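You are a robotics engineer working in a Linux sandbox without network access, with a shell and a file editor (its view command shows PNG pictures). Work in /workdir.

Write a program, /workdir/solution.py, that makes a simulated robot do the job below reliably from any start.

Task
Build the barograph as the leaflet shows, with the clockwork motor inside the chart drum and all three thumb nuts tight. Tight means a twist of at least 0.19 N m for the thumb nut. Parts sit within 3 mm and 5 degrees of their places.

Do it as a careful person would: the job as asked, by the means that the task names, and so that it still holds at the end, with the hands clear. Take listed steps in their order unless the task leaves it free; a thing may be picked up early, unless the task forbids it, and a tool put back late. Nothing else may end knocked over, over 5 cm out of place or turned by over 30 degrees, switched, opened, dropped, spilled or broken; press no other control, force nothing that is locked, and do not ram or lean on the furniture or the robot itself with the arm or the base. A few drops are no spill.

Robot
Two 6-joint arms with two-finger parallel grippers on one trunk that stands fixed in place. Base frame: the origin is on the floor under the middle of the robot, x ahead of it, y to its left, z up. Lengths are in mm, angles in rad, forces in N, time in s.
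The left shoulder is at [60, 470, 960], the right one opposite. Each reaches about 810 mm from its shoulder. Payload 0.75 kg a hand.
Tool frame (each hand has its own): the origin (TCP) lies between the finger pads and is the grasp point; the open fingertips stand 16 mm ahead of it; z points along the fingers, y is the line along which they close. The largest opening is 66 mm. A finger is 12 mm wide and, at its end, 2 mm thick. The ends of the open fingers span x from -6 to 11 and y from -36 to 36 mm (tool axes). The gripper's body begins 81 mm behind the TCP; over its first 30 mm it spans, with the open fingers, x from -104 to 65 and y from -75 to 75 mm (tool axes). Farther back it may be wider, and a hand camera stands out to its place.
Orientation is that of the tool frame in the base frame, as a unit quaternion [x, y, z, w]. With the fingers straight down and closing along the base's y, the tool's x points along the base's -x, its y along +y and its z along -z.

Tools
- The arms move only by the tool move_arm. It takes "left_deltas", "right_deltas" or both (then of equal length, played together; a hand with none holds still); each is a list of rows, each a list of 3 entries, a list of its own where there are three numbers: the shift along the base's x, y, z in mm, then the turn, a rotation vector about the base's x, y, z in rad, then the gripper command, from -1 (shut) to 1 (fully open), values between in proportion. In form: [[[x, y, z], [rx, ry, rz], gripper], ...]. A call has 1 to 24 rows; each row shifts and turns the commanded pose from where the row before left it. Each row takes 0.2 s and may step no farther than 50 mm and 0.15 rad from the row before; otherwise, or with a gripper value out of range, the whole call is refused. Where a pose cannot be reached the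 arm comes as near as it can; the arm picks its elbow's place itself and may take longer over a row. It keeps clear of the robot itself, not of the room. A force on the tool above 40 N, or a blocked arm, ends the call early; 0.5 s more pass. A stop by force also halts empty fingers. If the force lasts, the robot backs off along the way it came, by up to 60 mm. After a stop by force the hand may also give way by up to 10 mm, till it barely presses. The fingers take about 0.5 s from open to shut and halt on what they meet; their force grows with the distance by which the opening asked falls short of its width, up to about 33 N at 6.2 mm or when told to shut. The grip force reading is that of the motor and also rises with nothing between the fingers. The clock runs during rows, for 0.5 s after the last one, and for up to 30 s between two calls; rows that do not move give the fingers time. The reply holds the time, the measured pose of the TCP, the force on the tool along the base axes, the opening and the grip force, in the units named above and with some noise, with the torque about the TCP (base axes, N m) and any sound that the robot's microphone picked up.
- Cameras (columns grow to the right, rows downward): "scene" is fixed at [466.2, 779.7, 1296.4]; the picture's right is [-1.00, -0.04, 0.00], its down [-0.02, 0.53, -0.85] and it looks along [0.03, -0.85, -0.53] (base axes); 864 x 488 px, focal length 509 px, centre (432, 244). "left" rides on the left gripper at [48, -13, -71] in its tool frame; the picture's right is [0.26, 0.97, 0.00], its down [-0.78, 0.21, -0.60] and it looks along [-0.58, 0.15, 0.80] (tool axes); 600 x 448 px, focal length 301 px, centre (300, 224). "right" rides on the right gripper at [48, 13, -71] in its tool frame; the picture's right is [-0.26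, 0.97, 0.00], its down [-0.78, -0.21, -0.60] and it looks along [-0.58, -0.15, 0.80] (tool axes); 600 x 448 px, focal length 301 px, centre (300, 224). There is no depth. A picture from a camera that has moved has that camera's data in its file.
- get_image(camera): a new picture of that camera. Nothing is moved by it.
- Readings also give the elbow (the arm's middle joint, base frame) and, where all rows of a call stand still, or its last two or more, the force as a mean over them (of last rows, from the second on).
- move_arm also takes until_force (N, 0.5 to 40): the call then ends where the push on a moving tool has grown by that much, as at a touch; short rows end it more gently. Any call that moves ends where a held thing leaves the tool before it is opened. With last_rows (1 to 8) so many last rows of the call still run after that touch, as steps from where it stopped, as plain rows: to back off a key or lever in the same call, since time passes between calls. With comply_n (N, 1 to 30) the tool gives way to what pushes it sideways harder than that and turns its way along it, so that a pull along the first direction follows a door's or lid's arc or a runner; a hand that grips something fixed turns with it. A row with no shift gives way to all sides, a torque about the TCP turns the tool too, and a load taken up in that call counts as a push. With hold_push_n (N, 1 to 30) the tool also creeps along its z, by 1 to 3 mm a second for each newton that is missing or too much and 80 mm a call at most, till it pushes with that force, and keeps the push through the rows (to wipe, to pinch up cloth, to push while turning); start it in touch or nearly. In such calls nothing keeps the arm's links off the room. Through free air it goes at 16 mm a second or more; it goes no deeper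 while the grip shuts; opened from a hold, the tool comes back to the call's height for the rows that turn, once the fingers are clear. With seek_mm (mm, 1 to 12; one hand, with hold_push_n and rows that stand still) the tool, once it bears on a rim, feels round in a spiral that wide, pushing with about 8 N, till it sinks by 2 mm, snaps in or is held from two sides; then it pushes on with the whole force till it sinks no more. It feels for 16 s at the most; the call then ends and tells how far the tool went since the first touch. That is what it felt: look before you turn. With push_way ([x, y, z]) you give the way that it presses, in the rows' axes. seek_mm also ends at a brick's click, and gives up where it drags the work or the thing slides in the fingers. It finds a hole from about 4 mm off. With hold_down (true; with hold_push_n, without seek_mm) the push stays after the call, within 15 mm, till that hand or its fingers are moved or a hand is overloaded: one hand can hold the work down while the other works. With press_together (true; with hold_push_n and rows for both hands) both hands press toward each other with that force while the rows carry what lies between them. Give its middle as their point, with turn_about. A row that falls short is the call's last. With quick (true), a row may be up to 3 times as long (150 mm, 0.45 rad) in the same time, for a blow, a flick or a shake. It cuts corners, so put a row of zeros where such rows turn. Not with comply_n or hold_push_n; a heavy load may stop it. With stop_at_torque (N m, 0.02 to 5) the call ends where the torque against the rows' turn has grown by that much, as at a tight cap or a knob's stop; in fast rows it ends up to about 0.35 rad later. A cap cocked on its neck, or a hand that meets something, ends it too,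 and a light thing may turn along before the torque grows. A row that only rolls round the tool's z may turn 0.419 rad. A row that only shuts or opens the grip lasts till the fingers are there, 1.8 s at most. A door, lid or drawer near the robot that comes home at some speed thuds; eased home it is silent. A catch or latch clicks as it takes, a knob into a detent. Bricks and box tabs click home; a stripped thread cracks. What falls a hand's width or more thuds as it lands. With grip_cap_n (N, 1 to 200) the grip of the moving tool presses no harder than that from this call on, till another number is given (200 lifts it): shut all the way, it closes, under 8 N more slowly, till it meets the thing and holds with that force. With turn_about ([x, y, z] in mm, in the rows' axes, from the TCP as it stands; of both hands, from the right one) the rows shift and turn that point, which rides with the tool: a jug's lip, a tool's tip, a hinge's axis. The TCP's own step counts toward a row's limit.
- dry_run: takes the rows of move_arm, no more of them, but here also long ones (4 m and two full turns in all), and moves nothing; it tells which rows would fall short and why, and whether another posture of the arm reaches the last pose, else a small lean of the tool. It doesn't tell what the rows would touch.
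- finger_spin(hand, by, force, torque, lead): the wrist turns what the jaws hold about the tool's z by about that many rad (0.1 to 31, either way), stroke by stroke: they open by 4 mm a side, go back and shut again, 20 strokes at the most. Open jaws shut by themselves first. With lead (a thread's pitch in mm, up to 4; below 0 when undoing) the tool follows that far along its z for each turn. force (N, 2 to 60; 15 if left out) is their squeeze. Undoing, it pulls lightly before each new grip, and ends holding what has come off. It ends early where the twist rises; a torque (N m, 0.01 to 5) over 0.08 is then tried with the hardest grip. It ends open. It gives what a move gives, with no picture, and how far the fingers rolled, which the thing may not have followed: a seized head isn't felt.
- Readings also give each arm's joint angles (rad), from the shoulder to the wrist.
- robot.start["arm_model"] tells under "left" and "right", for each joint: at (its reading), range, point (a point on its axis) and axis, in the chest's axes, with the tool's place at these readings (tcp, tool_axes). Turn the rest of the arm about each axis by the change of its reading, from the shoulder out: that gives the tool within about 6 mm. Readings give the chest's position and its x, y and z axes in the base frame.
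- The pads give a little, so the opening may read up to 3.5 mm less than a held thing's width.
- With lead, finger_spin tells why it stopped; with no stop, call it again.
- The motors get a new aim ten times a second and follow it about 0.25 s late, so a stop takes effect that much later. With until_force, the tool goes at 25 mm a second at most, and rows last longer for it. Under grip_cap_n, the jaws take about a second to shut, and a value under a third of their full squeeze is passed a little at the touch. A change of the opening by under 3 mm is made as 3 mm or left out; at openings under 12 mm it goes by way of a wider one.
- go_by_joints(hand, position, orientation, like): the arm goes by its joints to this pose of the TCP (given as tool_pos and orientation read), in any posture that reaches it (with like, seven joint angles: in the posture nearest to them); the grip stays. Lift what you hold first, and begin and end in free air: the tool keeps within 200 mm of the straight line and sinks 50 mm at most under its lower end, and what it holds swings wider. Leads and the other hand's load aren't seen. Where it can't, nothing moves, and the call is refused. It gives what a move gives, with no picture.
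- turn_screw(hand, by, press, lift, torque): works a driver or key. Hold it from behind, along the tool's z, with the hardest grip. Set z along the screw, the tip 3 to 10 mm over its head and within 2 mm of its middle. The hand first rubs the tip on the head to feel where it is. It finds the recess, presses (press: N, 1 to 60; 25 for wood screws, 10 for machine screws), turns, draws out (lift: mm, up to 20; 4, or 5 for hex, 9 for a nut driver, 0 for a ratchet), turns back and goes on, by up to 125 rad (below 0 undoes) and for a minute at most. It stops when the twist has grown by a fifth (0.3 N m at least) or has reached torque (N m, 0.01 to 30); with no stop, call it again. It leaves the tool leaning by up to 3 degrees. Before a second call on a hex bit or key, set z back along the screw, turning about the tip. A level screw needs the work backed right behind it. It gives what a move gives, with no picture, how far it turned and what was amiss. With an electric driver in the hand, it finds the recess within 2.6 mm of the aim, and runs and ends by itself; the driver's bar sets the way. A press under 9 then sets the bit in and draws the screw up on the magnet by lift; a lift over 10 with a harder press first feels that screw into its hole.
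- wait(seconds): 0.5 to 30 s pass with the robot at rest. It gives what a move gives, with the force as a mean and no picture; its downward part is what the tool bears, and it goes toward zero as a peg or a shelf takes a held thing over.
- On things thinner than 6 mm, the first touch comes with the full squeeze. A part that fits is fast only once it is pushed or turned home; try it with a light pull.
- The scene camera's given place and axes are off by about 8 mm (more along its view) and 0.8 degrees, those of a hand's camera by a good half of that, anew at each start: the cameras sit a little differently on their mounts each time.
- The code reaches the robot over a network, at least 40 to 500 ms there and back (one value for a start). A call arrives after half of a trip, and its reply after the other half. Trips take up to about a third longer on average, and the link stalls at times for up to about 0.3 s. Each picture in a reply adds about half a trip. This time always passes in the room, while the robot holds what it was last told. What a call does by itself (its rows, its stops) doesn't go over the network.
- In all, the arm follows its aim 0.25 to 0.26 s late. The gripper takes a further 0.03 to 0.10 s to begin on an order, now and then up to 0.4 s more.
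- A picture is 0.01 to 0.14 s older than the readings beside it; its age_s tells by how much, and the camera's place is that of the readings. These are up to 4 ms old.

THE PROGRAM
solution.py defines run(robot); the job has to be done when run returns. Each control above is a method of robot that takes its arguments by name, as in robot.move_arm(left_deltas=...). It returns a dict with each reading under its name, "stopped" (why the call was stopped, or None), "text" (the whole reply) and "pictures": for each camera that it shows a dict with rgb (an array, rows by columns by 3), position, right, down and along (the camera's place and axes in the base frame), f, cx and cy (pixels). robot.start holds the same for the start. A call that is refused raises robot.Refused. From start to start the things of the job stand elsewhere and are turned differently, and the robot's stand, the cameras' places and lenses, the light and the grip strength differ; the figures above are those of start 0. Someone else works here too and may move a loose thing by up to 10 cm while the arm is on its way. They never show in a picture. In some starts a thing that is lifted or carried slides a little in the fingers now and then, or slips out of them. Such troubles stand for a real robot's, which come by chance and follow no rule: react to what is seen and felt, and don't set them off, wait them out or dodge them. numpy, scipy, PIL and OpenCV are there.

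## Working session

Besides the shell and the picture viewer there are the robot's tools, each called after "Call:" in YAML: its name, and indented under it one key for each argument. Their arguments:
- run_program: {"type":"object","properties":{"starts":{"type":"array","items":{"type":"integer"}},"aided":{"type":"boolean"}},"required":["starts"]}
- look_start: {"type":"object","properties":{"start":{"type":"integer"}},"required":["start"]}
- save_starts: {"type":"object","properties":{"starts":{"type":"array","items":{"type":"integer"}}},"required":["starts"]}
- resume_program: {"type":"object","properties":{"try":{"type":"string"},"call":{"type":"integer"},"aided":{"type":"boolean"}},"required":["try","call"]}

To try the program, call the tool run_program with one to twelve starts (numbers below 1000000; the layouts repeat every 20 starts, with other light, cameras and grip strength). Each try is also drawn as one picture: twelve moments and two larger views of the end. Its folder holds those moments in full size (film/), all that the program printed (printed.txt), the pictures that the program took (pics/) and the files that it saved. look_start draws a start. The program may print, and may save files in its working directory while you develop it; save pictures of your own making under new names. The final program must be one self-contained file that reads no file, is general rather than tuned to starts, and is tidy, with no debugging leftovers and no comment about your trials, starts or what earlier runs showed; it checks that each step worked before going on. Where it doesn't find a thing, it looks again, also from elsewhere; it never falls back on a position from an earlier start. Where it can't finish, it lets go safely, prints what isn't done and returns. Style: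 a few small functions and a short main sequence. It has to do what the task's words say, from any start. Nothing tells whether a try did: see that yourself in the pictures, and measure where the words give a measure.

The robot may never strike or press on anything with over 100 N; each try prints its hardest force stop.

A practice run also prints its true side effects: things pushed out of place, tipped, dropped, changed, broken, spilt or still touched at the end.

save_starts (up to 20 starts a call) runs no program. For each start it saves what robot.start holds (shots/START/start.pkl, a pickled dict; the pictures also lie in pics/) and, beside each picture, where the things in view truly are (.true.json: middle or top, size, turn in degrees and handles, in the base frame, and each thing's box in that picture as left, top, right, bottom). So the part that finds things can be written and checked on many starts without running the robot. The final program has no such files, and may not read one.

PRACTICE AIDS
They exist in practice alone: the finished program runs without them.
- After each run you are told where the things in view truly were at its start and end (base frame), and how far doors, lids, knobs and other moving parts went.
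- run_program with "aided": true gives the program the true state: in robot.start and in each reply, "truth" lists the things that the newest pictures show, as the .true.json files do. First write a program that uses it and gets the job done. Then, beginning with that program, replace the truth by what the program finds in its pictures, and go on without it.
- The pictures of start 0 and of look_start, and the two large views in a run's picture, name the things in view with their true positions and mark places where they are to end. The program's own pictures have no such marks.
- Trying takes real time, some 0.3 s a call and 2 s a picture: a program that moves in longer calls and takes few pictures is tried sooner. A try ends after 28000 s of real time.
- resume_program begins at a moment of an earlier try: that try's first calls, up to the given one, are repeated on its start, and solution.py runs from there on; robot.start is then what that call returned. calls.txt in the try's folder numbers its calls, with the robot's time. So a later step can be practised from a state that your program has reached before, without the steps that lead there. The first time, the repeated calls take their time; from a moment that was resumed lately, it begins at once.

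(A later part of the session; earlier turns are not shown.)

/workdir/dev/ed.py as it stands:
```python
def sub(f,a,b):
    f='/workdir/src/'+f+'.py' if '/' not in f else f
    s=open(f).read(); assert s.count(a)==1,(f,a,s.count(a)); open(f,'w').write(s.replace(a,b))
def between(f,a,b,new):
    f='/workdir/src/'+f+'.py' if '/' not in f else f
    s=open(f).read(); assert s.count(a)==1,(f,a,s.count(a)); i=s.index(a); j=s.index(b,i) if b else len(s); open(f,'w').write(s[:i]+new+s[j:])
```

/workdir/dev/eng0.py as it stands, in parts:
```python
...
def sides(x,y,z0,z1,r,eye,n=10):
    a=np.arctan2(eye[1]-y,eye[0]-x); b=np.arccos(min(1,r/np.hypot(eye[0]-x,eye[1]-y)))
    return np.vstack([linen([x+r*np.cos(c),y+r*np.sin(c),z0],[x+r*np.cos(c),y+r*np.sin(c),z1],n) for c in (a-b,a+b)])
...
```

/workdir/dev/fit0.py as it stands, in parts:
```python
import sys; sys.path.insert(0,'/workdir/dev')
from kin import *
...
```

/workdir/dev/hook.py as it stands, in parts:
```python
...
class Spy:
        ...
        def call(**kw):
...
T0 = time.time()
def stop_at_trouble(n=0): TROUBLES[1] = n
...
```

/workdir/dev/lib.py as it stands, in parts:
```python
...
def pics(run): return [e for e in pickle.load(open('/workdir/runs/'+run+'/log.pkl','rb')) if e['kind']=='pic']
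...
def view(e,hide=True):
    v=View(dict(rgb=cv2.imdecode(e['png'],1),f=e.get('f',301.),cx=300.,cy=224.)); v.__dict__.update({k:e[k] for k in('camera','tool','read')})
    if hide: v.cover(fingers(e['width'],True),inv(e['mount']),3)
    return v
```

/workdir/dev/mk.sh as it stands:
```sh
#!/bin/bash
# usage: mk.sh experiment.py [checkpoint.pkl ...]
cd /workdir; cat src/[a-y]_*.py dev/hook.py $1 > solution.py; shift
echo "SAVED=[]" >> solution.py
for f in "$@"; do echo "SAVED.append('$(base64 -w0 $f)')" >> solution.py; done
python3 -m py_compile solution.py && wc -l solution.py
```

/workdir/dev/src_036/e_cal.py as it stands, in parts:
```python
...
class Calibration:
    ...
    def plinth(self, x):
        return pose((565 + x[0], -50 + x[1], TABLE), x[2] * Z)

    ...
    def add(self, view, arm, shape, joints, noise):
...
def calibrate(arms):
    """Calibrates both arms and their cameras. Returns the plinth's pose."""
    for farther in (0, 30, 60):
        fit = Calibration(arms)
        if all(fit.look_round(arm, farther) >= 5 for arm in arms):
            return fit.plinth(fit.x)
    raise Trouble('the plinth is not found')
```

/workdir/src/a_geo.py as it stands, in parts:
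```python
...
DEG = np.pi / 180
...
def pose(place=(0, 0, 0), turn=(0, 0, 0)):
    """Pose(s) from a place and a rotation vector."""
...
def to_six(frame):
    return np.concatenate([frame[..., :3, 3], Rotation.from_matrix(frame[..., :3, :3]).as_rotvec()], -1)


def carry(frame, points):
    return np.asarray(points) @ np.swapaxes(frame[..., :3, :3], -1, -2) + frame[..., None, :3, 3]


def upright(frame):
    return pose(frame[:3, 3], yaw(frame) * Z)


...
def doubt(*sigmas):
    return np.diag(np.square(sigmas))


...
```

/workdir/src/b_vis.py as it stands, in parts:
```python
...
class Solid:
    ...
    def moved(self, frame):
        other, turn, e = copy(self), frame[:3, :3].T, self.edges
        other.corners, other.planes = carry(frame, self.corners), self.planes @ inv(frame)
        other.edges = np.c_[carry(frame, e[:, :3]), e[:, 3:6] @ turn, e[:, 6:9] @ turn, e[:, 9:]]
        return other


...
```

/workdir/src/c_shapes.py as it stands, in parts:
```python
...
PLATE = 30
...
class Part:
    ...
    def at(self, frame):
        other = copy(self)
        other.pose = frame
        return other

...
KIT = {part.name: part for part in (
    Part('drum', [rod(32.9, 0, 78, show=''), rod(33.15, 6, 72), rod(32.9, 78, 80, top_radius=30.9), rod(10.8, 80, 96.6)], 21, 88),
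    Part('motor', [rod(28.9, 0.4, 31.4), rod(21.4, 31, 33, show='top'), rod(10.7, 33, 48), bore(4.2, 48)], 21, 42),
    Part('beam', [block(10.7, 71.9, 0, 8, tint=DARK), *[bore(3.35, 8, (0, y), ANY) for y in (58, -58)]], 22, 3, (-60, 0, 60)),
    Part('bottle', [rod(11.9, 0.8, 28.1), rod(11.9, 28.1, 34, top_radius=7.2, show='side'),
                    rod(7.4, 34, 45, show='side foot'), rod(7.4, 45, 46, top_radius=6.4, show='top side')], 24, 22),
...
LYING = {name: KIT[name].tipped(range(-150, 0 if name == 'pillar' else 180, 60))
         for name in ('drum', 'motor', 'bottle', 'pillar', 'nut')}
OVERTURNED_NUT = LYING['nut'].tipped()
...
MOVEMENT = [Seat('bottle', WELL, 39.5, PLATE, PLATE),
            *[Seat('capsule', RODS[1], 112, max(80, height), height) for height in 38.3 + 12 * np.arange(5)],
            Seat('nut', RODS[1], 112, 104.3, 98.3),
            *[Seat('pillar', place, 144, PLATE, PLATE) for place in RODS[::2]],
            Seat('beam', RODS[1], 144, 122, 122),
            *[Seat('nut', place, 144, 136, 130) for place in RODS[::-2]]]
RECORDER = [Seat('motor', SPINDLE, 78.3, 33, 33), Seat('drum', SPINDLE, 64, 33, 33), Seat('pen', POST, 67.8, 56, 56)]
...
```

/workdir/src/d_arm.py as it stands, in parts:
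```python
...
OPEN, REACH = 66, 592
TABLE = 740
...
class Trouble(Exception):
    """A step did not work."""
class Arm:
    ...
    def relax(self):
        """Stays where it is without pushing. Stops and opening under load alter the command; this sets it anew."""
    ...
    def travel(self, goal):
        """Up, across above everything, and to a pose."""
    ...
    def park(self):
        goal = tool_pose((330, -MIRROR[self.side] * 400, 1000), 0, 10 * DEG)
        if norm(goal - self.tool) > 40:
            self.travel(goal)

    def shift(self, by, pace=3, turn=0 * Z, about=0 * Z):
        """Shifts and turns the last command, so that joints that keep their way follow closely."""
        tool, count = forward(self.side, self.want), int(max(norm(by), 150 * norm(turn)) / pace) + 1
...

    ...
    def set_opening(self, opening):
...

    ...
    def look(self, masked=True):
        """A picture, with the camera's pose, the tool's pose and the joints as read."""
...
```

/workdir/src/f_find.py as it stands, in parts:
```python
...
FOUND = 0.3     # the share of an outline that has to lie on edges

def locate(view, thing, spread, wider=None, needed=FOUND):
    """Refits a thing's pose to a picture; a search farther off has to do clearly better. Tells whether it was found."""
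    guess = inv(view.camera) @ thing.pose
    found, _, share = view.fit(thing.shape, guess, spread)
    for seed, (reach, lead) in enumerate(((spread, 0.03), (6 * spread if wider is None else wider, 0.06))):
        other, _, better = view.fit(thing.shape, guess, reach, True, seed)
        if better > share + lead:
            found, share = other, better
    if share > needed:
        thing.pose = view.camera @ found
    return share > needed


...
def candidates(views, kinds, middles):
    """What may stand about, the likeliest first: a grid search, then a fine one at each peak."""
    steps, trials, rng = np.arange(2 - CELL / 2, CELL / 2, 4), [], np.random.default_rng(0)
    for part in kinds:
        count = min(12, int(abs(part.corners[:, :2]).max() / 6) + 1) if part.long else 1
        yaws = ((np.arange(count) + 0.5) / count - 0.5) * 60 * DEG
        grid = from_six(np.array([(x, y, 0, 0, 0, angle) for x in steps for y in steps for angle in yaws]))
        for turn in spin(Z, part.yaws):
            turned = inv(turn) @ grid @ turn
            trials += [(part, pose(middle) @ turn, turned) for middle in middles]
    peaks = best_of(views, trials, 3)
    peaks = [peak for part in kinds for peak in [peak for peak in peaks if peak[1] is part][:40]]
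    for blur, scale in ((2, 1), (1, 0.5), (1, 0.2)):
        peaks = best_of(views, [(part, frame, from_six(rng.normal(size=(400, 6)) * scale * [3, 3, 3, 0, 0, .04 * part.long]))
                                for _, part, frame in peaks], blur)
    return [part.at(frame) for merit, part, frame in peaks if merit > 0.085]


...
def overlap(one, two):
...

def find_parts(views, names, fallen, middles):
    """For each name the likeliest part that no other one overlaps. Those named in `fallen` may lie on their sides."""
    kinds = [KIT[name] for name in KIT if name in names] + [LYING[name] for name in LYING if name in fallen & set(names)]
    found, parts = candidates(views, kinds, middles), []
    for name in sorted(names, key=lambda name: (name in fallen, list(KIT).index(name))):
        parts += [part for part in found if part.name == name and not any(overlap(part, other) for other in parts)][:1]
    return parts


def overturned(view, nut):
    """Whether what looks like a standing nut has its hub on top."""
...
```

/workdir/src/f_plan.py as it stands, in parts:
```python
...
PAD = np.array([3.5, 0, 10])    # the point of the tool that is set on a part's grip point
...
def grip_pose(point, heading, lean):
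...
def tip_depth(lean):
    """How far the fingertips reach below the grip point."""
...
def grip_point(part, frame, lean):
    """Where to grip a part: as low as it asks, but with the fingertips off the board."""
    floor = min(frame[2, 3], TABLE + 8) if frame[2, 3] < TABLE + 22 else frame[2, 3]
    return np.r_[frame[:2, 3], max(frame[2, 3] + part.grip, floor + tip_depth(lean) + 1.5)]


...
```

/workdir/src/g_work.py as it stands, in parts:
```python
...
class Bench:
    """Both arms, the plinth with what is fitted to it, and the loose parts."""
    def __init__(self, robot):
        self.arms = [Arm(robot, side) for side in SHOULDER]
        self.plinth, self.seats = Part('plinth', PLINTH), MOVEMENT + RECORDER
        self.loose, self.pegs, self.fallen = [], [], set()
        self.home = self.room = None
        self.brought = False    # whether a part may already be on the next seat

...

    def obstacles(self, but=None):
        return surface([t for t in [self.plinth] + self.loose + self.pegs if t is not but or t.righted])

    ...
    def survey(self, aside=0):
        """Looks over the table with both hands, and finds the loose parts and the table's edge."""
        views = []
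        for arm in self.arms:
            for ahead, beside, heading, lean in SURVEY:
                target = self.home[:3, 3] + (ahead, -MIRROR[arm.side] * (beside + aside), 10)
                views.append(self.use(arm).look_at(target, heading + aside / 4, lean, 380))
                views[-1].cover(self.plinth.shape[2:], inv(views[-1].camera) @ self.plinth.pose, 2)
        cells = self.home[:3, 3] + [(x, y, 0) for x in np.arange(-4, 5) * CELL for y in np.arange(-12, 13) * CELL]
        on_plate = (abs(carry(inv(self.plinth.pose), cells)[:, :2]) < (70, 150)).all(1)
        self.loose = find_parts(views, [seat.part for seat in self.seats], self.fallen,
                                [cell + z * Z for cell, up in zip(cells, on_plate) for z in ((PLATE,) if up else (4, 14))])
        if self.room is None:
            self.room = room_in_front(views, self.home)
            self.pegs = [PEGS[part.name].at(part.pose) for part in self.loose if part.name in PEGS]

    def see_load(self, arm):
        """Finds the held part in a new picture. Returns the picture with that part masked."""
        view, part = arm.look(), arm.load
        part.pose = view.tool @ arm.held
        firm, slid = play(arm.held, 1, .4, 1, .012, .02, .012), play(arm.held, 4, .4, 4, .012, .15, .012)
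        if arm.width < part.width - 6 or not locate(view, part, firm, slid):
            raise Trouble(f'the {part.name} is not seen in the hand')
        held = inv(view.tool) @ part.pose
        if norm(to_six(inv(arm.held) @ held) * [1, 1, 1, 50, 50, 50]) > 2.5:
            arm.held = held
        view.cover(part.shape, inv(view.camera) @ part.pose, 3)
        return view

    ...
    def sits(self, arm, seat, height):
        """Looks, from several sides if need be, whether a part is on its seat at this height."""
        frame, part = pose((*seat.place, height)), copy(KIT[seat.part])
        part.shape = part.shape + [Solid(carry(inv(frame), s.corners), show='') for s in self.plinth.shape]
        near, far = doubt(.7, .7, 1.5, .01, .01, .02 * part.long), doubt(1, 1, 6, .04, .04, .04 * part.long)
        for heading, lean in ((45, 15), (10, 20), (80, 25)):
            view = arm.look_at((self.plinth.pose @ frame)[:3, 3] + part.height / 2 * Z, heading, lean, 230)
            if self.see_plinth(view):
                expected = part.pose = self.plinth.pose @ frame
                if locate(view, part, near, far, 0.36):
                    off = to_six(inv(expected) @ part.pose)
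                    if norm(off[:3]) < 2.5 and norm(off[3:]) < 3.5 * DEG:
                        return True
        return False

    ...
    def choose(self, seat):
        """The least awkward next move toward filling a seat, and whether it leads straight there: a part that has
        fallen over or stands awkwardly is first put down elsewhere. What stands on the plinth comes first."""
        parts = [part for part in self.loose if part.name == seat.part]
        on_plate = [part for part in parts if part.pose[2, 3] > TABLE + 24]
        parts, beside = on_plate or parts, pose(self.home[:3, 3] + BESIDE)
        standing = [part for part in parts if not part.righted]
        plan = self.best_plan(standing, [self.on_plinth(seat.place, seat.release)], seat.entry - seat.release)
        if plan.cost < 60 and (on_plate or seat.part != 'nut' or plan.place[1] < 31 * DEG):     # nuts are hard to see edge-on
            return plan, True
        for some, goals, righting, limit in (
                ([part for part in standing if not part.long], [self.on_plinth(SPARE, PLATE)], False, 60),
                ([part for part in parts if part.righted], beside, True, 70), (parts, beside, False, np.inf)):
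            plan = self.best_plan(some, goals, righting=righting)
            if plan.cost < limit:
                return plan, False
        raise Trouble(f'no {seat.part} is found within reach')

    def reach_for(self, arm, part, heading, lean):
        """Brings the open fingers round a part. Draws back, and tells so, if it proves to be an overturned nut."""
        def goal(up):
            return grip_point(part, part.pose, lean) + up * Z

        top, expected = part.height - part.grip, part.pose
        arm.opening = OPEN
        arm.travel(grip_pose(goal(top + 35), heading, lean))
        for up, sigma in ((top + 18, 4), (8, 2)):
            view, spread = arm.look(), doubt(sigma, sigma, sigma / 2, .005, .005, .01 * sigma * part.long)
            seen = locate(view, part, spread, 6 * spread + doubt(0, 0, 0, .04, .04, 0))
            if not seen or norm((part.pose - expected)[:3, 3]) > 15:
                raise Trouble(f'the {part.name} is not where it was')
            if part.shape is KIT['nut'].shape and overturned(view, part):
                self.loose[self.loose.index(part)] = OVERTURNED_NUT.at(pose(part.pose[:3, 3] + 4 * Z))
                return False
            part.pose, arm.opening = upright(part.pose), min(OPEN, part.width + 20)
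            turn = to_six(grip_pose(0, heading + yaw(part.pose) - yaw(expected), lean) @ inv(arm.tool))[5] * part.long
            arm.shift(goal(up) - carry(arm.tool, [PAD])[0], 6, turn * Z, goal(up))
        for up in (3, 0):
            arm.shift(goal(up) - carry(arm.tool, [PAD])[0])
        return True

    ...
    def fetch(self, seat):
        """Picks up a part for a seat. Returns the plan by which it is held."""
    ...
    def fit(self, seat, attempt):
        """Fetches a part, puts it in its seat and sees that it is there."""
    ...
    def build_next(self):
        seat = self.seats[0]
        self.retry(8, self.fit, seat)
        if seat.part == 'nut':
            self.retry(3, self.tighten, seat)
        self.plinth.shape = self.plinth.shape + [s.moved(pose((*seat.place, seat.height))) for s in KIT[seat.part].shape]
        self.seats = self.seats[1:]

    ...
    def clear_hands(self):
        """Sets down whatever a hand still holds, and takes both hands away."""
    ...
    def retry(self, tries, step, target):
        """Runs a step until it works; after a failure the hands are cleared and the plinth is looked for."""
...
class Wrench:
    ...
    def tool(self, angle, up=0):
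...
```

View /tmp/m.png

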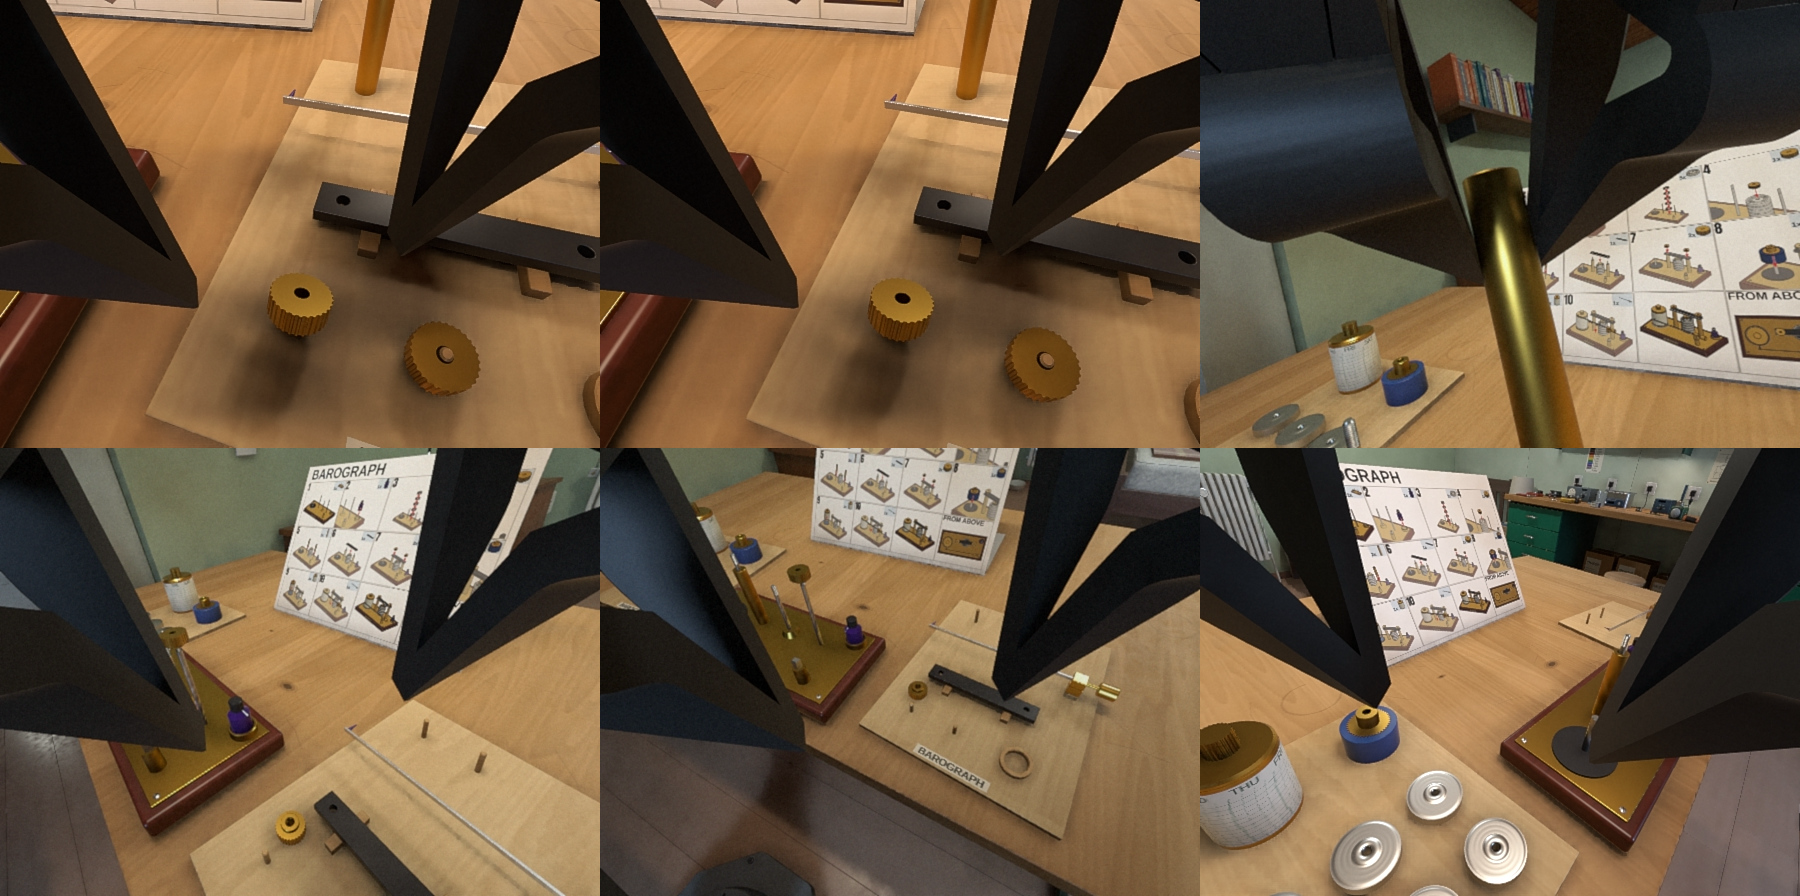

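```bash
cd /workdir; cat > dev/t.py <<'E'
import sys; sys.path.insert(0,'dev')
from lib import *
L=pics('036_start6'); ims=[]
for i in (76,92):
    v=view(L[i])
    for seed in range(4):
        T,c,sh=v.fit(KIT['nut'].shape,inv(v.camera)@pose((413.6,-310.3,756.4)),doubt(6,6,4,.25,.25,0),True,seed)
        T2,c2,sh2=v.fit(KIT['nut'].shape,T,doubt(2,2,2,.1,.1,0),True,seed)
        print(i,sh.round(2),to_six(v.camera@T)*[1,1,1,57,57,57],sh2.round(2),to_six(v.camera@T2)*[1,1,1,57,57,57])
# upright parts: how much tilt does the wide search invent?
for run in ('028_start13','036_start3'):
  L=pics(run)
  for i,e in enumerate(L):
    if e['width']<64 or e['tool'][2,3]>900: continue
    for x in e['truth'] or []:
        n=[k for k in KIT if k in x['name'] and 'board' not in x['name']]
        if n and n[0]!='pen' and norm(np.array(x['centre'][:2])-carry(e['tool'],[PAD])[0][:2])<12 and x['centre'][2]<800 and e['tool'][2,3]-x['centre'][2]>35:
            v=view(e); p=KIT[n[0]].at(pose((*carry(e['tool'],[PAD])[0][:2],x['foot_top_z'][0]),(x['yaw']+90)*DEG*Z))
            locate(v,p,doubt(4,4,2,.005,.005,.04*p.long)); G=inv(v.camera)@p.pose; s0=v.fit(p.shape,G,doubt(1,1,1,.005,.005,0))[2]
            T,c,sh=v.fit(p.shape,G,doubt(6,6,4,.25,.25,.05*p.long),True)
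            print(n[0],i,s0.round(2),sh.round(2),to_six(inv(G)@T)*[1,1,1,57,57,57])
E
python3 dev/t.py
```

```text
76 0.73 [ 409.51 -309.61  759.1     7.97   26.1     0.  ] 0.73 [ 409.43 -309.61  759.25    8.01   26.21   -0.  ]
76 0.73 [ 409.51 -309.61  759.1     7.97   26.09    0.  ] 0.73 [ 409.43 -309.61  759.25    8.01   26.21   -0.  ]
76 0.73 [ 409.51 -309.61  759.1     7.97   26.1     0.  ] 0.73 [ 409.43 -309.61  759.25    8.     26.21   -0.  ]
76 0.73 [ 409.51 -309.61  759.1     7.98   26.09    0.  ] 0.73 [ 409.43 -309.61  759.25    8.01   26.21    0.  ]
92 0.72 [ 409.57 -309.59  758.64    8.04   25.98    0.  ] 0.72 [ 409.49 -309.6   758.78    8.06   26.13    0.01]
92 0.31 [ 412.18 -309.72  756.87    5.55   -1.86    0.  ] 0.31 [ 412.16 -309.69  756.92    5.78   -1.88    0.  ]
92 0.72 [ 409.57 -309.59  758.63    8.04   25.98    0.  ] 0.72 [ 409.49 -309.6   758.78    8.06   26.13    0.01]
92 0.72 [ 409.57 -309.6   758.64    8.04   25.98    0.  ] 0.72 [ 409.49 -309.6   758.78    8.06   26.13    0.01]
bottle 29 0.59 0.59 [ 0.17  0.16  0.32  0.36 -0.43 -0.  ]
capsule 40 0.64 0.64 [-0.03 -0.04  0.02 -0.18  0.19 -0.  ]
capsule 41 0.63 0.63 [ 0.01 -0.1  -0.03 -0.19  0.1  -0.  ]
capsule 52 0.59 0.61 [ 0.12  0.1  -0.11 -0.06 -0.37 -0.  ]
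capsule 53 0.63 0.64 [ 0.15  0.11 -0.1  -0.04 -0.33  0.  ]
capsule 71 0.63 0.64 [ 0.12  0.04 -0.08 -0.15 -0.26 -0.  ]
capsule 72 0.68 0.68 [ 0.15  0.06 -0.07 -0.09 -0.27 -0.  ]
capsule 102 0.69 0.69 [ 0.   -0.05 -0.03 -0.07  0.01  0.  ]
capsule 103 0.68 0.23 [ -0.88  -3.08   1.66 -28.72   6.89  -0.  ]
capsule 128 0.58 0.57 [ 0.02 -0.11 -0.11 -0.14  0.   -0.  ]
capsule 129 0.59 0.59 [ 0.   -0.02 -0.01 -0.03  0.   -0.  ]
nut 140 0.62 0.64 [ 0.11 -0.15 -0.18 -0.79 -0.17 -0.  ]
pillar 164 0.67 0.67 [ 0.14  0.04  0.16  0.03 -0.19 -0.  ]
pillar 178 0.59 0.58 [ 0.15  0.08 -0.13  0.06 -0.08  0.  ]
beam 191 0.75 0.76 [ 0.02  0.5  -0.58  0.05  0.95  0.03]
nut 204 0.6 0.61 [ 0.24 -0.07 -0.31 -0.29 -0.6  -0.  ]
nut 229 0.61 0.62 [-0.17 -0.3   0.24 -0.75  0.31  0.  ]
motor 258 0.65 0.65 [ 0.14 -0.02 -0.06 -0.01 -0.21  0.  ]
drum 273 0.62 0.62 [-0.1  -0.16  0.03 -0.11  0.06  0.  ]
bottle 31 0.55 0.27 [ -1.69  -0.76   5.56  12.14 -21.2    0.  ]
bottle 48 0.6 0.6 [ 0.04  0.15  0.7  -0.01 -0.52 -0.  ]
nut 58 0.6 0.6 [ 0.08 -0.09 -0.01 -0.55 -0.35  0.  ]
nut 75 0.57 0.57 [-0.06 -0.15  0.1  -0.71  0.12 -0.  ]
pillar 83 0.61 0.67 [-1.46  0.   -0.19  0.03  1.06 -0.  ]
pillar 100 0.61 0.65 [ 0.89  0.27  1.27  0.41 -1.63 -0.  ]
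pillar 110 0.52 0.63 [ 0.43  1.85  0.1   1.17 -0.24 -0.  ]
pillar 127 0.66 0.67 [-0.14  0.05  0.74  0.12 -0.31 -0.  ]
```

```bash
cd /workdir; python3 - <<'E'
import sys; sys.path.insert(0,'/workdir/dev')
from ed import *
between('f_find','def locate(','    if share > needed','''def locate(view, thing, spread, wider=(), needed=FOUND):
    """Refits a thing's pose to a picture; searches farther off have to do clearly better. Tells whether it was found."""
    guess = inv(view.camera) @ thing.pose
    found, _, share = view.fit(thing.shape, guess, spread)
    for seed, reach in enumerate([spread, *(wider or [6 * spread])]):
        other, _, better = view.fit(thing.shape, guess, reach, True, seed)
        if better > share + (0.06 if seed else 0.03):
            found, share = other, better
''')
sub('f_find','''    return [part.at(frame) for merit, part, frame in peaks if merit > 0.085]
''','''    peaks = [(merit * (0.7 if part.righted else 1), part.at(frame)) for merit, part, frame in peaks]
    return [part for merit, part in sorted(peaks, key=lambda peak: -peak[0]) if merit > 0.085]
''')
between('f_find','def find_parts(','    for name in sorted','''def find_parts(views, names, fallen, refuted, middles):
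    """For each name the likeliest part that no other one overlaps. Those named in `fallen` may lie on their sides.
    What a close look has refuted comes last."""
    kinds = [KIT[name] for name in KIT if name in names] + [LYING[name] for name in LYING if name in fallen & set(names)]
    found, parts = candidates(views, kinds, middles), []
    found.sort(key=lambda part: any(part.shape is other.shape and overlap(part, other) for other in refuted))
''')
sub('f_plan','''    floor = min(frame[2, 3], TABLE + 8) if frame[2, 3] < TABLE + 22 else frame[2, 3]
    return np.r_[frame[:2, 3], max(frame[2, 3] + part.grip, floor + tip_depth(lean) + 1.5)]''',
'''    floor = min(frame[2, 3], TABLE + 8) if frame[2, 3] < TABLE + 25 else frame[2, 3]
    point, dip = frame[:3, 3] + part.grip * frame[:3, 2], (part.width / 2 + 7) * norm(frame[:2, 2])
    return np.r_[point[:2], max(point[2], floor + tip_depth(lean) + dip + 1.5)]''')
sub('g_work',"locate(view, part, firm, slid)","locate(view, part, firm, [slid])")
sub('g_work',"locate(view, part, near, far, 0.36)","locate(view, part, near, [far], 0.36)")
sub('g_work',"self.loose, self.pegs, self.fallen = [], [], set()","self.loose, self.pegs, self.refuted, self.fallen = [], [], [], set()")
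sub('g_work',"for seat in self.seats], self.fallen,","for seat in self.seats], self.fallen, self.refuted[-2:],")
sub('g_work',"        self.seats = self.seats[1:]","        self.seats, self.refuted = self.seats[1:], []")
sub('g_work','''        on_plate = (abs(carry(inv(self.plinth.pose), cells)[:, :2]) < (70, 150)).all(1)
''','')
sub('g_work',"[cell + z * Z for cell, up in zip(cells, on_plate) for z in ((PLATE,) if up else (4, 14))]","[cell + z * Z for cell in cells for z in ((PLATE,) if self.over_plate(cell) else (4, 14))]")
sub('g_work',"    def obstacles(self","""    def over_plate(self, point):
        return (abs(carry(inv(self.plinth.pose), [point])[0, :2]) < (70, 150)).all()

    def obstacles(self""")
sub('g_work',"if part.pose[2, 3] > TABLE + 24]","if self.over_plate(part.pose[:3, 3])]")
between('g_work',"            return grip_point(part, part.pose, lean) + up * Z","        for up in (3, 0):",'''            return grip_point(part, part.pose, lean) + up * part.pose[:3, 2]

        top, expected = part.height - part.grip, part.pose
        arm.opening = OPEN
        arm.travel(grip_pose(goal(top + 35), heading, lean))
        for up, sigma in ((top + 18, 4), (8, 2)):
            view, axis = arm.look(), part.pose[:3, 2]
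            level, tilted = (doubt(sigma, sigma, sigma / 2, tilt, tilt, .01 * sigma * part.long) for tilt in (.005, .15))
            seen = locate(view, part, level, [6 * level, 2 * tilted, 3 * tilted])
            if not seen or norm((part.pose - expected)[:3, 3]) > 18:
                self.refuted.append(part.at(expected))
                raise Trouble(f'the {part.name} is not where it was')
            if part.shape is KIT['nut'].shape and overturned(view, part):
                self.loose[self.loose.index(part)] = OVERTURNED_NUT.at(pose(part.pose[:3, 3] + 4 * Z))
                return False
            if norm(part.pose[:2, 2]) < 5 * DEG:
                part.pose = upright(part.pose)
            swing = to_six(part.pose @ inv(expected) @ grip_pose(0, heading, lean) @ inv(arm.tool))[5] * part.long
            arm.opening, pad = min(OPEN, part.width + 20), carry(arm.tool, [PAD])[0]
            arm.shift(goal(up) - pad, 6, np.cross(axis, part.pose[:3, 2]) + swing * Z, pad)
''')
E
cat > dev/x18.py <<'E'
RNG = np.random.default_rng(int(time.time() * 1000) % 100000)
S = MOVEMENT + RECORDER
def drop(b, i, tilt=0):
    arm = b.fetch(S[i]).arm; h = RNG.uniform(10, 70) * (not tilt); a = RNG.uniform(0, 6.28); pad = carry(arm.tool, [PAD])[0]
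    if tilt: arm.shift(h * Z + [-25 * (i != 7), 0, 0], 12, tilt * DEG * arm.tool[:3, 1], pad)
    else: arm.shift(h * Z + 3 * np.array([np.cos(a), np.sin(a), 0]), 12)
    arm.set_opening(arm.width + 9); arm.relax(); print('DROPPED from %.0f' % (36 + h), arm.load.name)
    arm.load = arm.held = None
def build(b, order):
    for i in order:
        if i == 'home': b.retry(4, b.move_plinth, b.home); continue
        b.seats.remove(S[i]); b.seats.insert(0, S[i]); print('-- real %.0f cpu %.0f' % (time.time() - T0, time.process_time()))
        try:
            b.retry(2, b.fit, S[i]); b.seats.pop(0); print('RECOVERED', S[i].part)
            b.plinth.shape = b.plinth.shape + [s.moved(pose((*S[i].place, S[i].height))) for s in KIT[S[i].part].shape]
        except Trouble:
            print('GAVE UP', S[i].part); b.clear_hands()
def begin(robot):
    b = Bench(robot)
    for arm in b.arms: arm.relax(); arm.park()
    b.home = b.plinth.pose = calibrate(b.arms); b.survey()
    b.retry(4, b.move_plinth, pose(-min(125, b.room - 20) * X) @ b.home)
    return b
def main(robot):
    stop_at_trouble(99)
    b = begin(robot)
    drops, order = ([(0, 50), (6, 0), (10, 0), (11, 0), (12, 0)], [0, 6, 10, 11, 12]) if b.home[0, 3] < 565 else ([(7, 35), (9, 0), (14, 0)], [7, 8, 9, 'home', 14])
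    for d in drops: drop(b, *d); b.fallen.add(S[d[0]].part)
    b.survey(); build(b, order)
E
dev/mk.sh dev/x18.py
```

```text
1380 solution.py
```

Call:
run_program:
  starts: [9,15]
  aided: true

```text
start 9: the program ran to its end; ended at 1124 s after 588 calls; force stops 2, the hardest at 56 N; side effects: bg ink broken; spilled 11 ml or g; something was spilt; picture: runs/037_start9/film.png
truly, at the start (base frame, mm): aneroid capsule middle [459.0, 211.0, 754.0], turned -88.0 degrees; aneroid capsule middle [456.0, 281.0, 754.0], turned -88.0 degrees; aneroid capsule middle [534.0, 214.0, 754.0], turned -88.0 degrees; aneroid capsule middle [531.0, 284.0, 754.0], turned -88.0 degrees; aneroid capsule middle [529.0, 354.0, 754.0], turned -88.0 degrees; brass pillar middle [610.0, -309.0, 794.0], turned -93.0 degrees; brass pillar middle [607.0, -369.0, 794.0], turned -93.0 degrees; cross beam middle [467.0, -366.0, 760.0], turned -93.0 degrees; clockwork motor middle [639.0, 218.0, 772.0], turned -88.0 degrees; chart drum middle [635.0, 328.0, 796.0], turned -88.0 degrees; pen arm middle [533.0, -385.0, 770.0], turned -93.0 degrees; ink bottle middle [398.0, -432.0, 771.0], turned -93.0 degrees; thumb nut middle [406.0, -297.0, 755.0], turned -93.0 degrees; thumb nut middle [402.0, -357.0, 755.0], turned -93.0 degrees; thumb nut middle [454.0, 354.0, 755.0], turned -88.0 degrees; barograph plinth middle [542.0, -50.0, 812.0], turned -90.0 degrees
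truly, at the end (base frame, mm): aneroid capsule middle [457.0, 212.0, 754.0], turned -88.0 degrees; aneroid capsule middle [455.0, 282.0, 754.0], turned -88.0 degrees; aneroid capsule middle [532.0, 214.0, 754.0], turned -88.0 degrees; aneroid capsule middle [530.0, 284.0, 754.0], turned -88.0 degrees; aneroid capsule middle [528.0, 354.0, 754.0], turned -88.0 degrees; brass pillar middle [610.0, -311.0, 794.0], turned -91.0 degrees; brass pillar middle [610.0, -370.0, 794.0], turned -90.0 degrees; cross beam middle [468.0, -368.0, 760.0], turned -93.0 degrees; clockwork motor middle [427.0, 54.0, 797.0], turned -121.0 degrees; chart drum middle [634.0, 328.0, 796.0], turned -88.0 degrees; pen arm middle [538.0, -389.0, 770.0], turned -92.0 degrees; ink bottle middle [-5597.0, -9610.0, -60018.0], turned -165.0 degrees; thumb nut middle [382.0, -332.0, 755.0], turned 13.0 degrees; thumb nut middle [423.0, -330.0, 755.0], turned 32.0 degrees; thumb nut middle [487.0, 356.0, 755.0], turned -92.0 degrees; barograph plinth middle [423.0, -49.0, 812.0], turned -91.0 degrees

start 15: the program ran to its end; ended at 1384 s after 668 calls; force stops 0; side effects: none; picture: runs/037_start15/film.png
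truly, at the start (base frame, mm): aneroid capsule middle [486.0, 200.0, 754.0], turned -84.0 degrees; aneroid capsule middle [478.0, 269.0, 754.0], turned -84.0 degrees; aneroid capsule middle [560.0, 208.0, 754.0], turned -84.0 degrees; aneroid capsule middle [552.0, 277.0, 754.0], turned -84.0 degrees; aneroid capsule middle [545.0, 347.0, 754.0], turned -84.0 degrees; brass pillar middle [673.0, -302.0, 794.0], turned -84.0 degrees; brass pillar middle [678.0, -362.0, 794.0], turned -84.0 degrees; cross beam middle [539.0, -381.0, 760.0], turned -84.0 degrees; clockwork motor middle [664.0, 220.0, 772.0], turned -84.0 degrees; chart drum middle [652.0, 329.0, 796.0], turned -84.0 degrees; pen arm middle [608.0, -389.0, 770.0], turned -84.0 degrees; ink bottle middle [482.0, -457.0, 771.0], turned -84.0 degrees; thumb nut middle [468.0, -322.0, 755.0], turned -84.0 degrees; thumb nut middle [474.0, -382.0, 755.0], turned -84.0 degrees; thumb nut middle [470.0, 342.0, 755.0], turned -84.0 degrees
truly, at the end (base frame, mm): aneroid capsule middle [486.0, 200.0, 754.0], turned -84.0 degrees; aneroid capsule middle [478.0, 269.0, 754.0], turned -84.0 degrees; aneroid capsule middle [560.0, 208.0, 754.0], turned -84.0 degrees; aneroid capsule middle [552.0, 277.0, 754.0], turned -84.0 degrees; aneroid capsule middle [545.0, 347.0, 754.0], turned -84.0 degrees; brass pillar middle [603.0, -133.0, 816.0], turned 53.0 degrees; brass pillar middle [605.0, -17.0, 816.0], turned -72.0 degrees; cross beam middle [604.0, -74.0, 866.0], turned -91.0 degrees; clockwork motor middle [664.0, 220.0, 772.0], turned -84.0 degrees; chart drum middle [652.0, 329.0, 796.0], turned -84.0 degrees; pen arm middle [541.0, -69.0, 810.0], turned -91.0 degrees; ink bottle middle [480.0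, -456.0, 771.0], turned -85.0 degrees; thumb nut middle [468.0, -322.0, 755.0], turned -85.0 degrees; thumb nut middle [473.0, -382.0, 755.0], turned -85.0 degrees; thumb nut middle [470.0, 342.0, 755.0], turned -84.0 degrees; barograph plinth middle [585.0, -50.0, 812.0], turned -91.0 degrees
```

```bash
cd /workdir; cat > dev/s.sh <<'E'
#!/bin/bash
for d in "$@"; do echo "#### $d"; grep -E "${P:-^==|DROPPED|RECOVERED|GAVE|TROUBLE|tilted|set down|hub|sits|^real|Error|STOPPED|TEXT|BUILT}" runs/$d/out.txt | grep -v "   fit" | sed 's/  */ /g; s/\[.left call.*//' | cut -c1-${W:-150}; done
E
chmod +x dev/s.sh; dev/s.sh 037_start9 037_start15
```

```text
#### 037_start9
 tilted set()
== bottle (45, -128) right cost 4.6 [-52.5 12.5] [97.5 12.5] True call 126
 TEXT 140 heard: crash
DROPPED from 36 bottle
== nut (20, -25) right cost 0.1 [30. 0.] [45. 0.] True call 140
 hub -0.001
 hub 0.001
DROPPED from 83 nut
== nut (20, -83) right cost 0.1 [15. 0.] [45. 0.] True call 155
 hub 0.000
 hub -0.001
DROPPED from 98 nut
== nut (20, 33) left cost 4.3 [-67.5 20. ] [-52.5 20. ] True call 170
 hub -0.000
 hub -0.000
DROPPED from 50 nut
== motor (3, 103) left cost 2.8 [-22.5 17.5] [-52.5 17.5] True call 186
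DROPPED from 78 motor
 tilted {('ink bottle', (-5597.0, -9610.0, -60018.0), -165.0, 142), ('thumb nut', (418.0, -325.0, 755.0), 30.0, 180), ('thumb nut', (376.0, -327.0, 75
== bottle (45, -128) left cost 2.6 [-15. 12.5] [-15. 12.5] [382.33 -30.56 769.34] call 246
!! TROUBLE fit the bottle is not where it was pic 56 fit 84 
 tilted {('ink bottle', (-5597.0, -9610.0, -60018.0), -165.0, 142), ('thumb nut', (418.0, -325.0, 755.0), 30.0, 180), ('thumb nut', (376.0, -327.0, 75
== bottle (45, -128) right cost 4.4 [75. 12.5] [97.5 12.5] True call 304
!! TROUBLE fit the bottle is not where it was pic 72 fit 92 
GAVE UP bottle
== nut (20, -25) right cost 0.0 [7.5 0. ] [45. 0.] True call 313
 hub 0.000
 hub 0.003
!! TROUBLE fit the right hand closed to 35 mm instead of 26 mm pic 74 fit 102 
 tilted {('ink bottle', (-5597.0, -9610.0, -60018.0), -165.0, 142), ('thumb nut', (488.0, 355.0, 755.0), -92.0, 180), ('thumb nut', (419.0, -326.0, 75
== nut (20, -25) right cost 0.0 [7.5 0. ] [45. 0.] True call 376
 hub 0.000
 hub 0.007
!! TROUBLE fit the right hand closed to 35 mm instead of 26 mm pic 91 fit 115 
GAVE UP nut
== nut (20, -83) right cost 0.1 [7.5 0. ] [45. 0.] True call 391
 hub -0.000
 hub 0.003
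!! TROUBLE fit the right hand closed to 35 mm instead of 26 mm pic 93 fit 125 
 tilted {('ink bottle', (-5597.0, -9610.0, -60018.0), -165.0, 142), ('thumb nut', (488.0, 355.0, 755.0), -92.0, 180), ('thumb nut', (421.0, -328.0, 75
== nut (20, -83) right cost 0.1 [7.5 0. ] [45. 0.] True call 454
 hub 0.004
 hub 0.003
!! TROUBLE fit the right hand closed to 35 mm instead of 26 mm pic 110 fit 138 
GAVE UP nut
== nut (20, 33) right cost 3.4 [-60. 12.5] [52.5 12.5] True call 469
 hub 0.001
 hub 0.000
 STOPPED 478 stopped in row 1 (right hand): the force on the tool passed its limit at 55 N (the readings are from after the stop); the commanded pose 
 TEXT 478 stops so far: 1, the hardest at 55 N
 TEXT 478 stopped in row 1 (right hand): the force on the tool passed its limit at 55 N (the readings are from after the stop); the commanded pose is 
!! TROUBLE fit stopped in row 1 (right hand): the force on the tool passed its limit at 55 N (the readings are from after the stop); the commanded pos
 tilted {('ink bottle', (-5597.0, -9610.0, -60018.0), -165.0, 142), ('thumb nut', (488.0, 355.0, 755.0), -92.0, 180), ('thumb nut', (382.0, -332.0, 75
== nut (20, 33) right cost 3.4 [-60. 12.5] [52.5 12.5] True call 533
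 hub 0.003
 hub 0.001
 STOPPED 543 stopped in row 1 (right hand): the force on the tool passed its limit at 56 N (the readings are from after the stop); the commanded pose 
!! TROUBLE fit stopped in row 1 (right hand): the force on the tool passed its limit at 56 N (the readings are from after the stop); the commanded pos
GAVE UP nut
== motor (3, 103) left cost 2.9 [-22.5 17.5] [-52.5 17.5] True call 550
 sits True [0.62, 0.62, 0.63] [-0.3 0.12 0.48 0.08 -0.54 -0. ] ('[-0.8 0.1 57. ] yaw -121.0 tilt 0;', ([423.0, -49.0, 812.0], -91.0))
RECOVERED motor
real 3400 s cpu 1310 s calls 588 pics 140
#### 037_start15
 tilted set()
== pillar (20, 33) right cost 4.8 [15. 27.5] [45. 27.5] True call 125
DROPPED from 36 pillar
== beam (20, -25) right cost 4.8 [95.42 15. ] [89.82 15. ] True call 139
DROPPED from 71 beam
== pen (-45, -105) right cost 4.4 [94.49 0. ] [89.82 0. ] True call 154
DROPPED from 68 pen
 tilted {('pen arm', (606.0, -390.0, 769.0), -84.0, 1), ('brass pillar', (623.0, -267.0, 756.0), -123.0, 90)}
== pillar (20, 33) right cost 4.9 [ 7.5 27.5] [45. 27.5] True call 216
!! TROUBLE fit the plinth is not where it was pic 68 fit 162 
 set down right call 270 t 558 at [427.99 -34.78 900.9 ] F [-1.1 -0.6 -6.1] M [ 0.18 -0.14 0.06] w 30.4 f 0.1 pillar [431.6 -28.75 769.67]
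 sits False [0.08, 0.06, 0.15] [ 1.03 -0.37 0.6 1.97 4.72 -0. ] ('[-59. -14. 76.] yaw -67.0 tilt 0;', ([471.0, -48.0, 812.0], -90.0))
 tilted {('brass pillar', (623.0, -267.0, 756.0), -123.0, 90)}
== pillar (20, 33) right cost 4.6 [52.5 27.5] [45. 27.5] True call 330
 sits True [0.56, 0.56, 0.59] [ 0.53 0.15 -0.74 0.3 -0.6 -0. ] ('[ 0. -1. 76.] yaw -68.0 tilt 0;', ([471.0, -48.0, 812.0], -90.0))
RECOVERED pillar
== pillar_lying (20, -83) right cost 9.1 [-32.95 15. ] [90. 15.] [ 531.79 -620.58 740. ] call 365
 set down right call 388 t 796 at [ 532.72 -619.46 803.66] F [ 0.4 -0.2 -4.8] M [-0.05 -0.18 -0.07] w 30.4 f 0.0 pillar_lying [ 532.96 -618.94 739.19]
== pillar_lying (20, -83) right cost 9.2 [-89.86 42.5 ] [-22.5 -47.5] [ 451.79 -620.58 740. ] call 388
 TEXT 404 right hand out of reach, approached as far as the arm can: row 21 (row 21: joint 5 at its end (1 is at the shoulder); short by 1.0 mm and 0.
 set down right call 414 t 856 at [ 467.82 -633.85 863.39] F [-1.4 0.7 -5.1] M [-0.14 -0.13 -0.01] w 30.1 f 0.1 pillar [ 452.68 -623.27 740.31]
== pillar (20, -83) right cost 1.3 [-22.5 7.5] [37.5 7.5] True call 414
 TEXT 415 right hand out of reach, approached as far as the arm can: row 3 (row 3: joint 5 at its end (1 is at the shoulder); short by 8.0 mm and 0.0 
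 sits True [0.62, 0.62, 0.63] [ 0.86 0.04 -0.07 0.16 -0.11 -0. ] ('[ 1. 0. 76.] yaw 59.0 tilt 0;', ([471.0, -48.0, 812.0], -90.0))
RECOVERED pillar
== beam (20, -25) right cost 4.8 [95.35 15. ] [90.13 15. ] True call 465
 sits False [0.58, 0.54, 0.67] [ 0.4 0.63 8.59 -0.21 -0.28 -0.3 ] ('[ 1. 1. 134.] yaw -90.0 tilt 0;', ([471.0, -48.0, 812.0], -90.0))
!! TROUBLE fit the beam is not seen in its place pic 133 fit 446 
 sits False [0.61, 0.59, 0.68] [ 0.47 0.53 8.54 -0.23 0.03 -0.29] ('[ 1. 1. 134.] yaw -90.0 tilt 0;', ([471.0, -48.0, 812.0], -90.0))
 tilted set()
!! TROUBLE fit no beam is found within reach pic 151 fit 467 
GAVE UP beam
!! TROUBLE move_plinth the plinth has not got to its place pic 154 fit 476 
== pen (-45, -105) right cost 4.8 [95.43 2.5 ] [88.91 2.5 ] True call 633
 sits True [0.47, 0.47, 0.49] [ 0.47 -0.21 -0.5 1.01 -1.16 0.42] ('[ 1.3 85.2 70. ] yaw -91.0 tilt 0;', ([585.0, -50.0, 812.0], -91.0))
RECOVERED pen
real 3226 s cpu 659 s calls 668 pics 167
```

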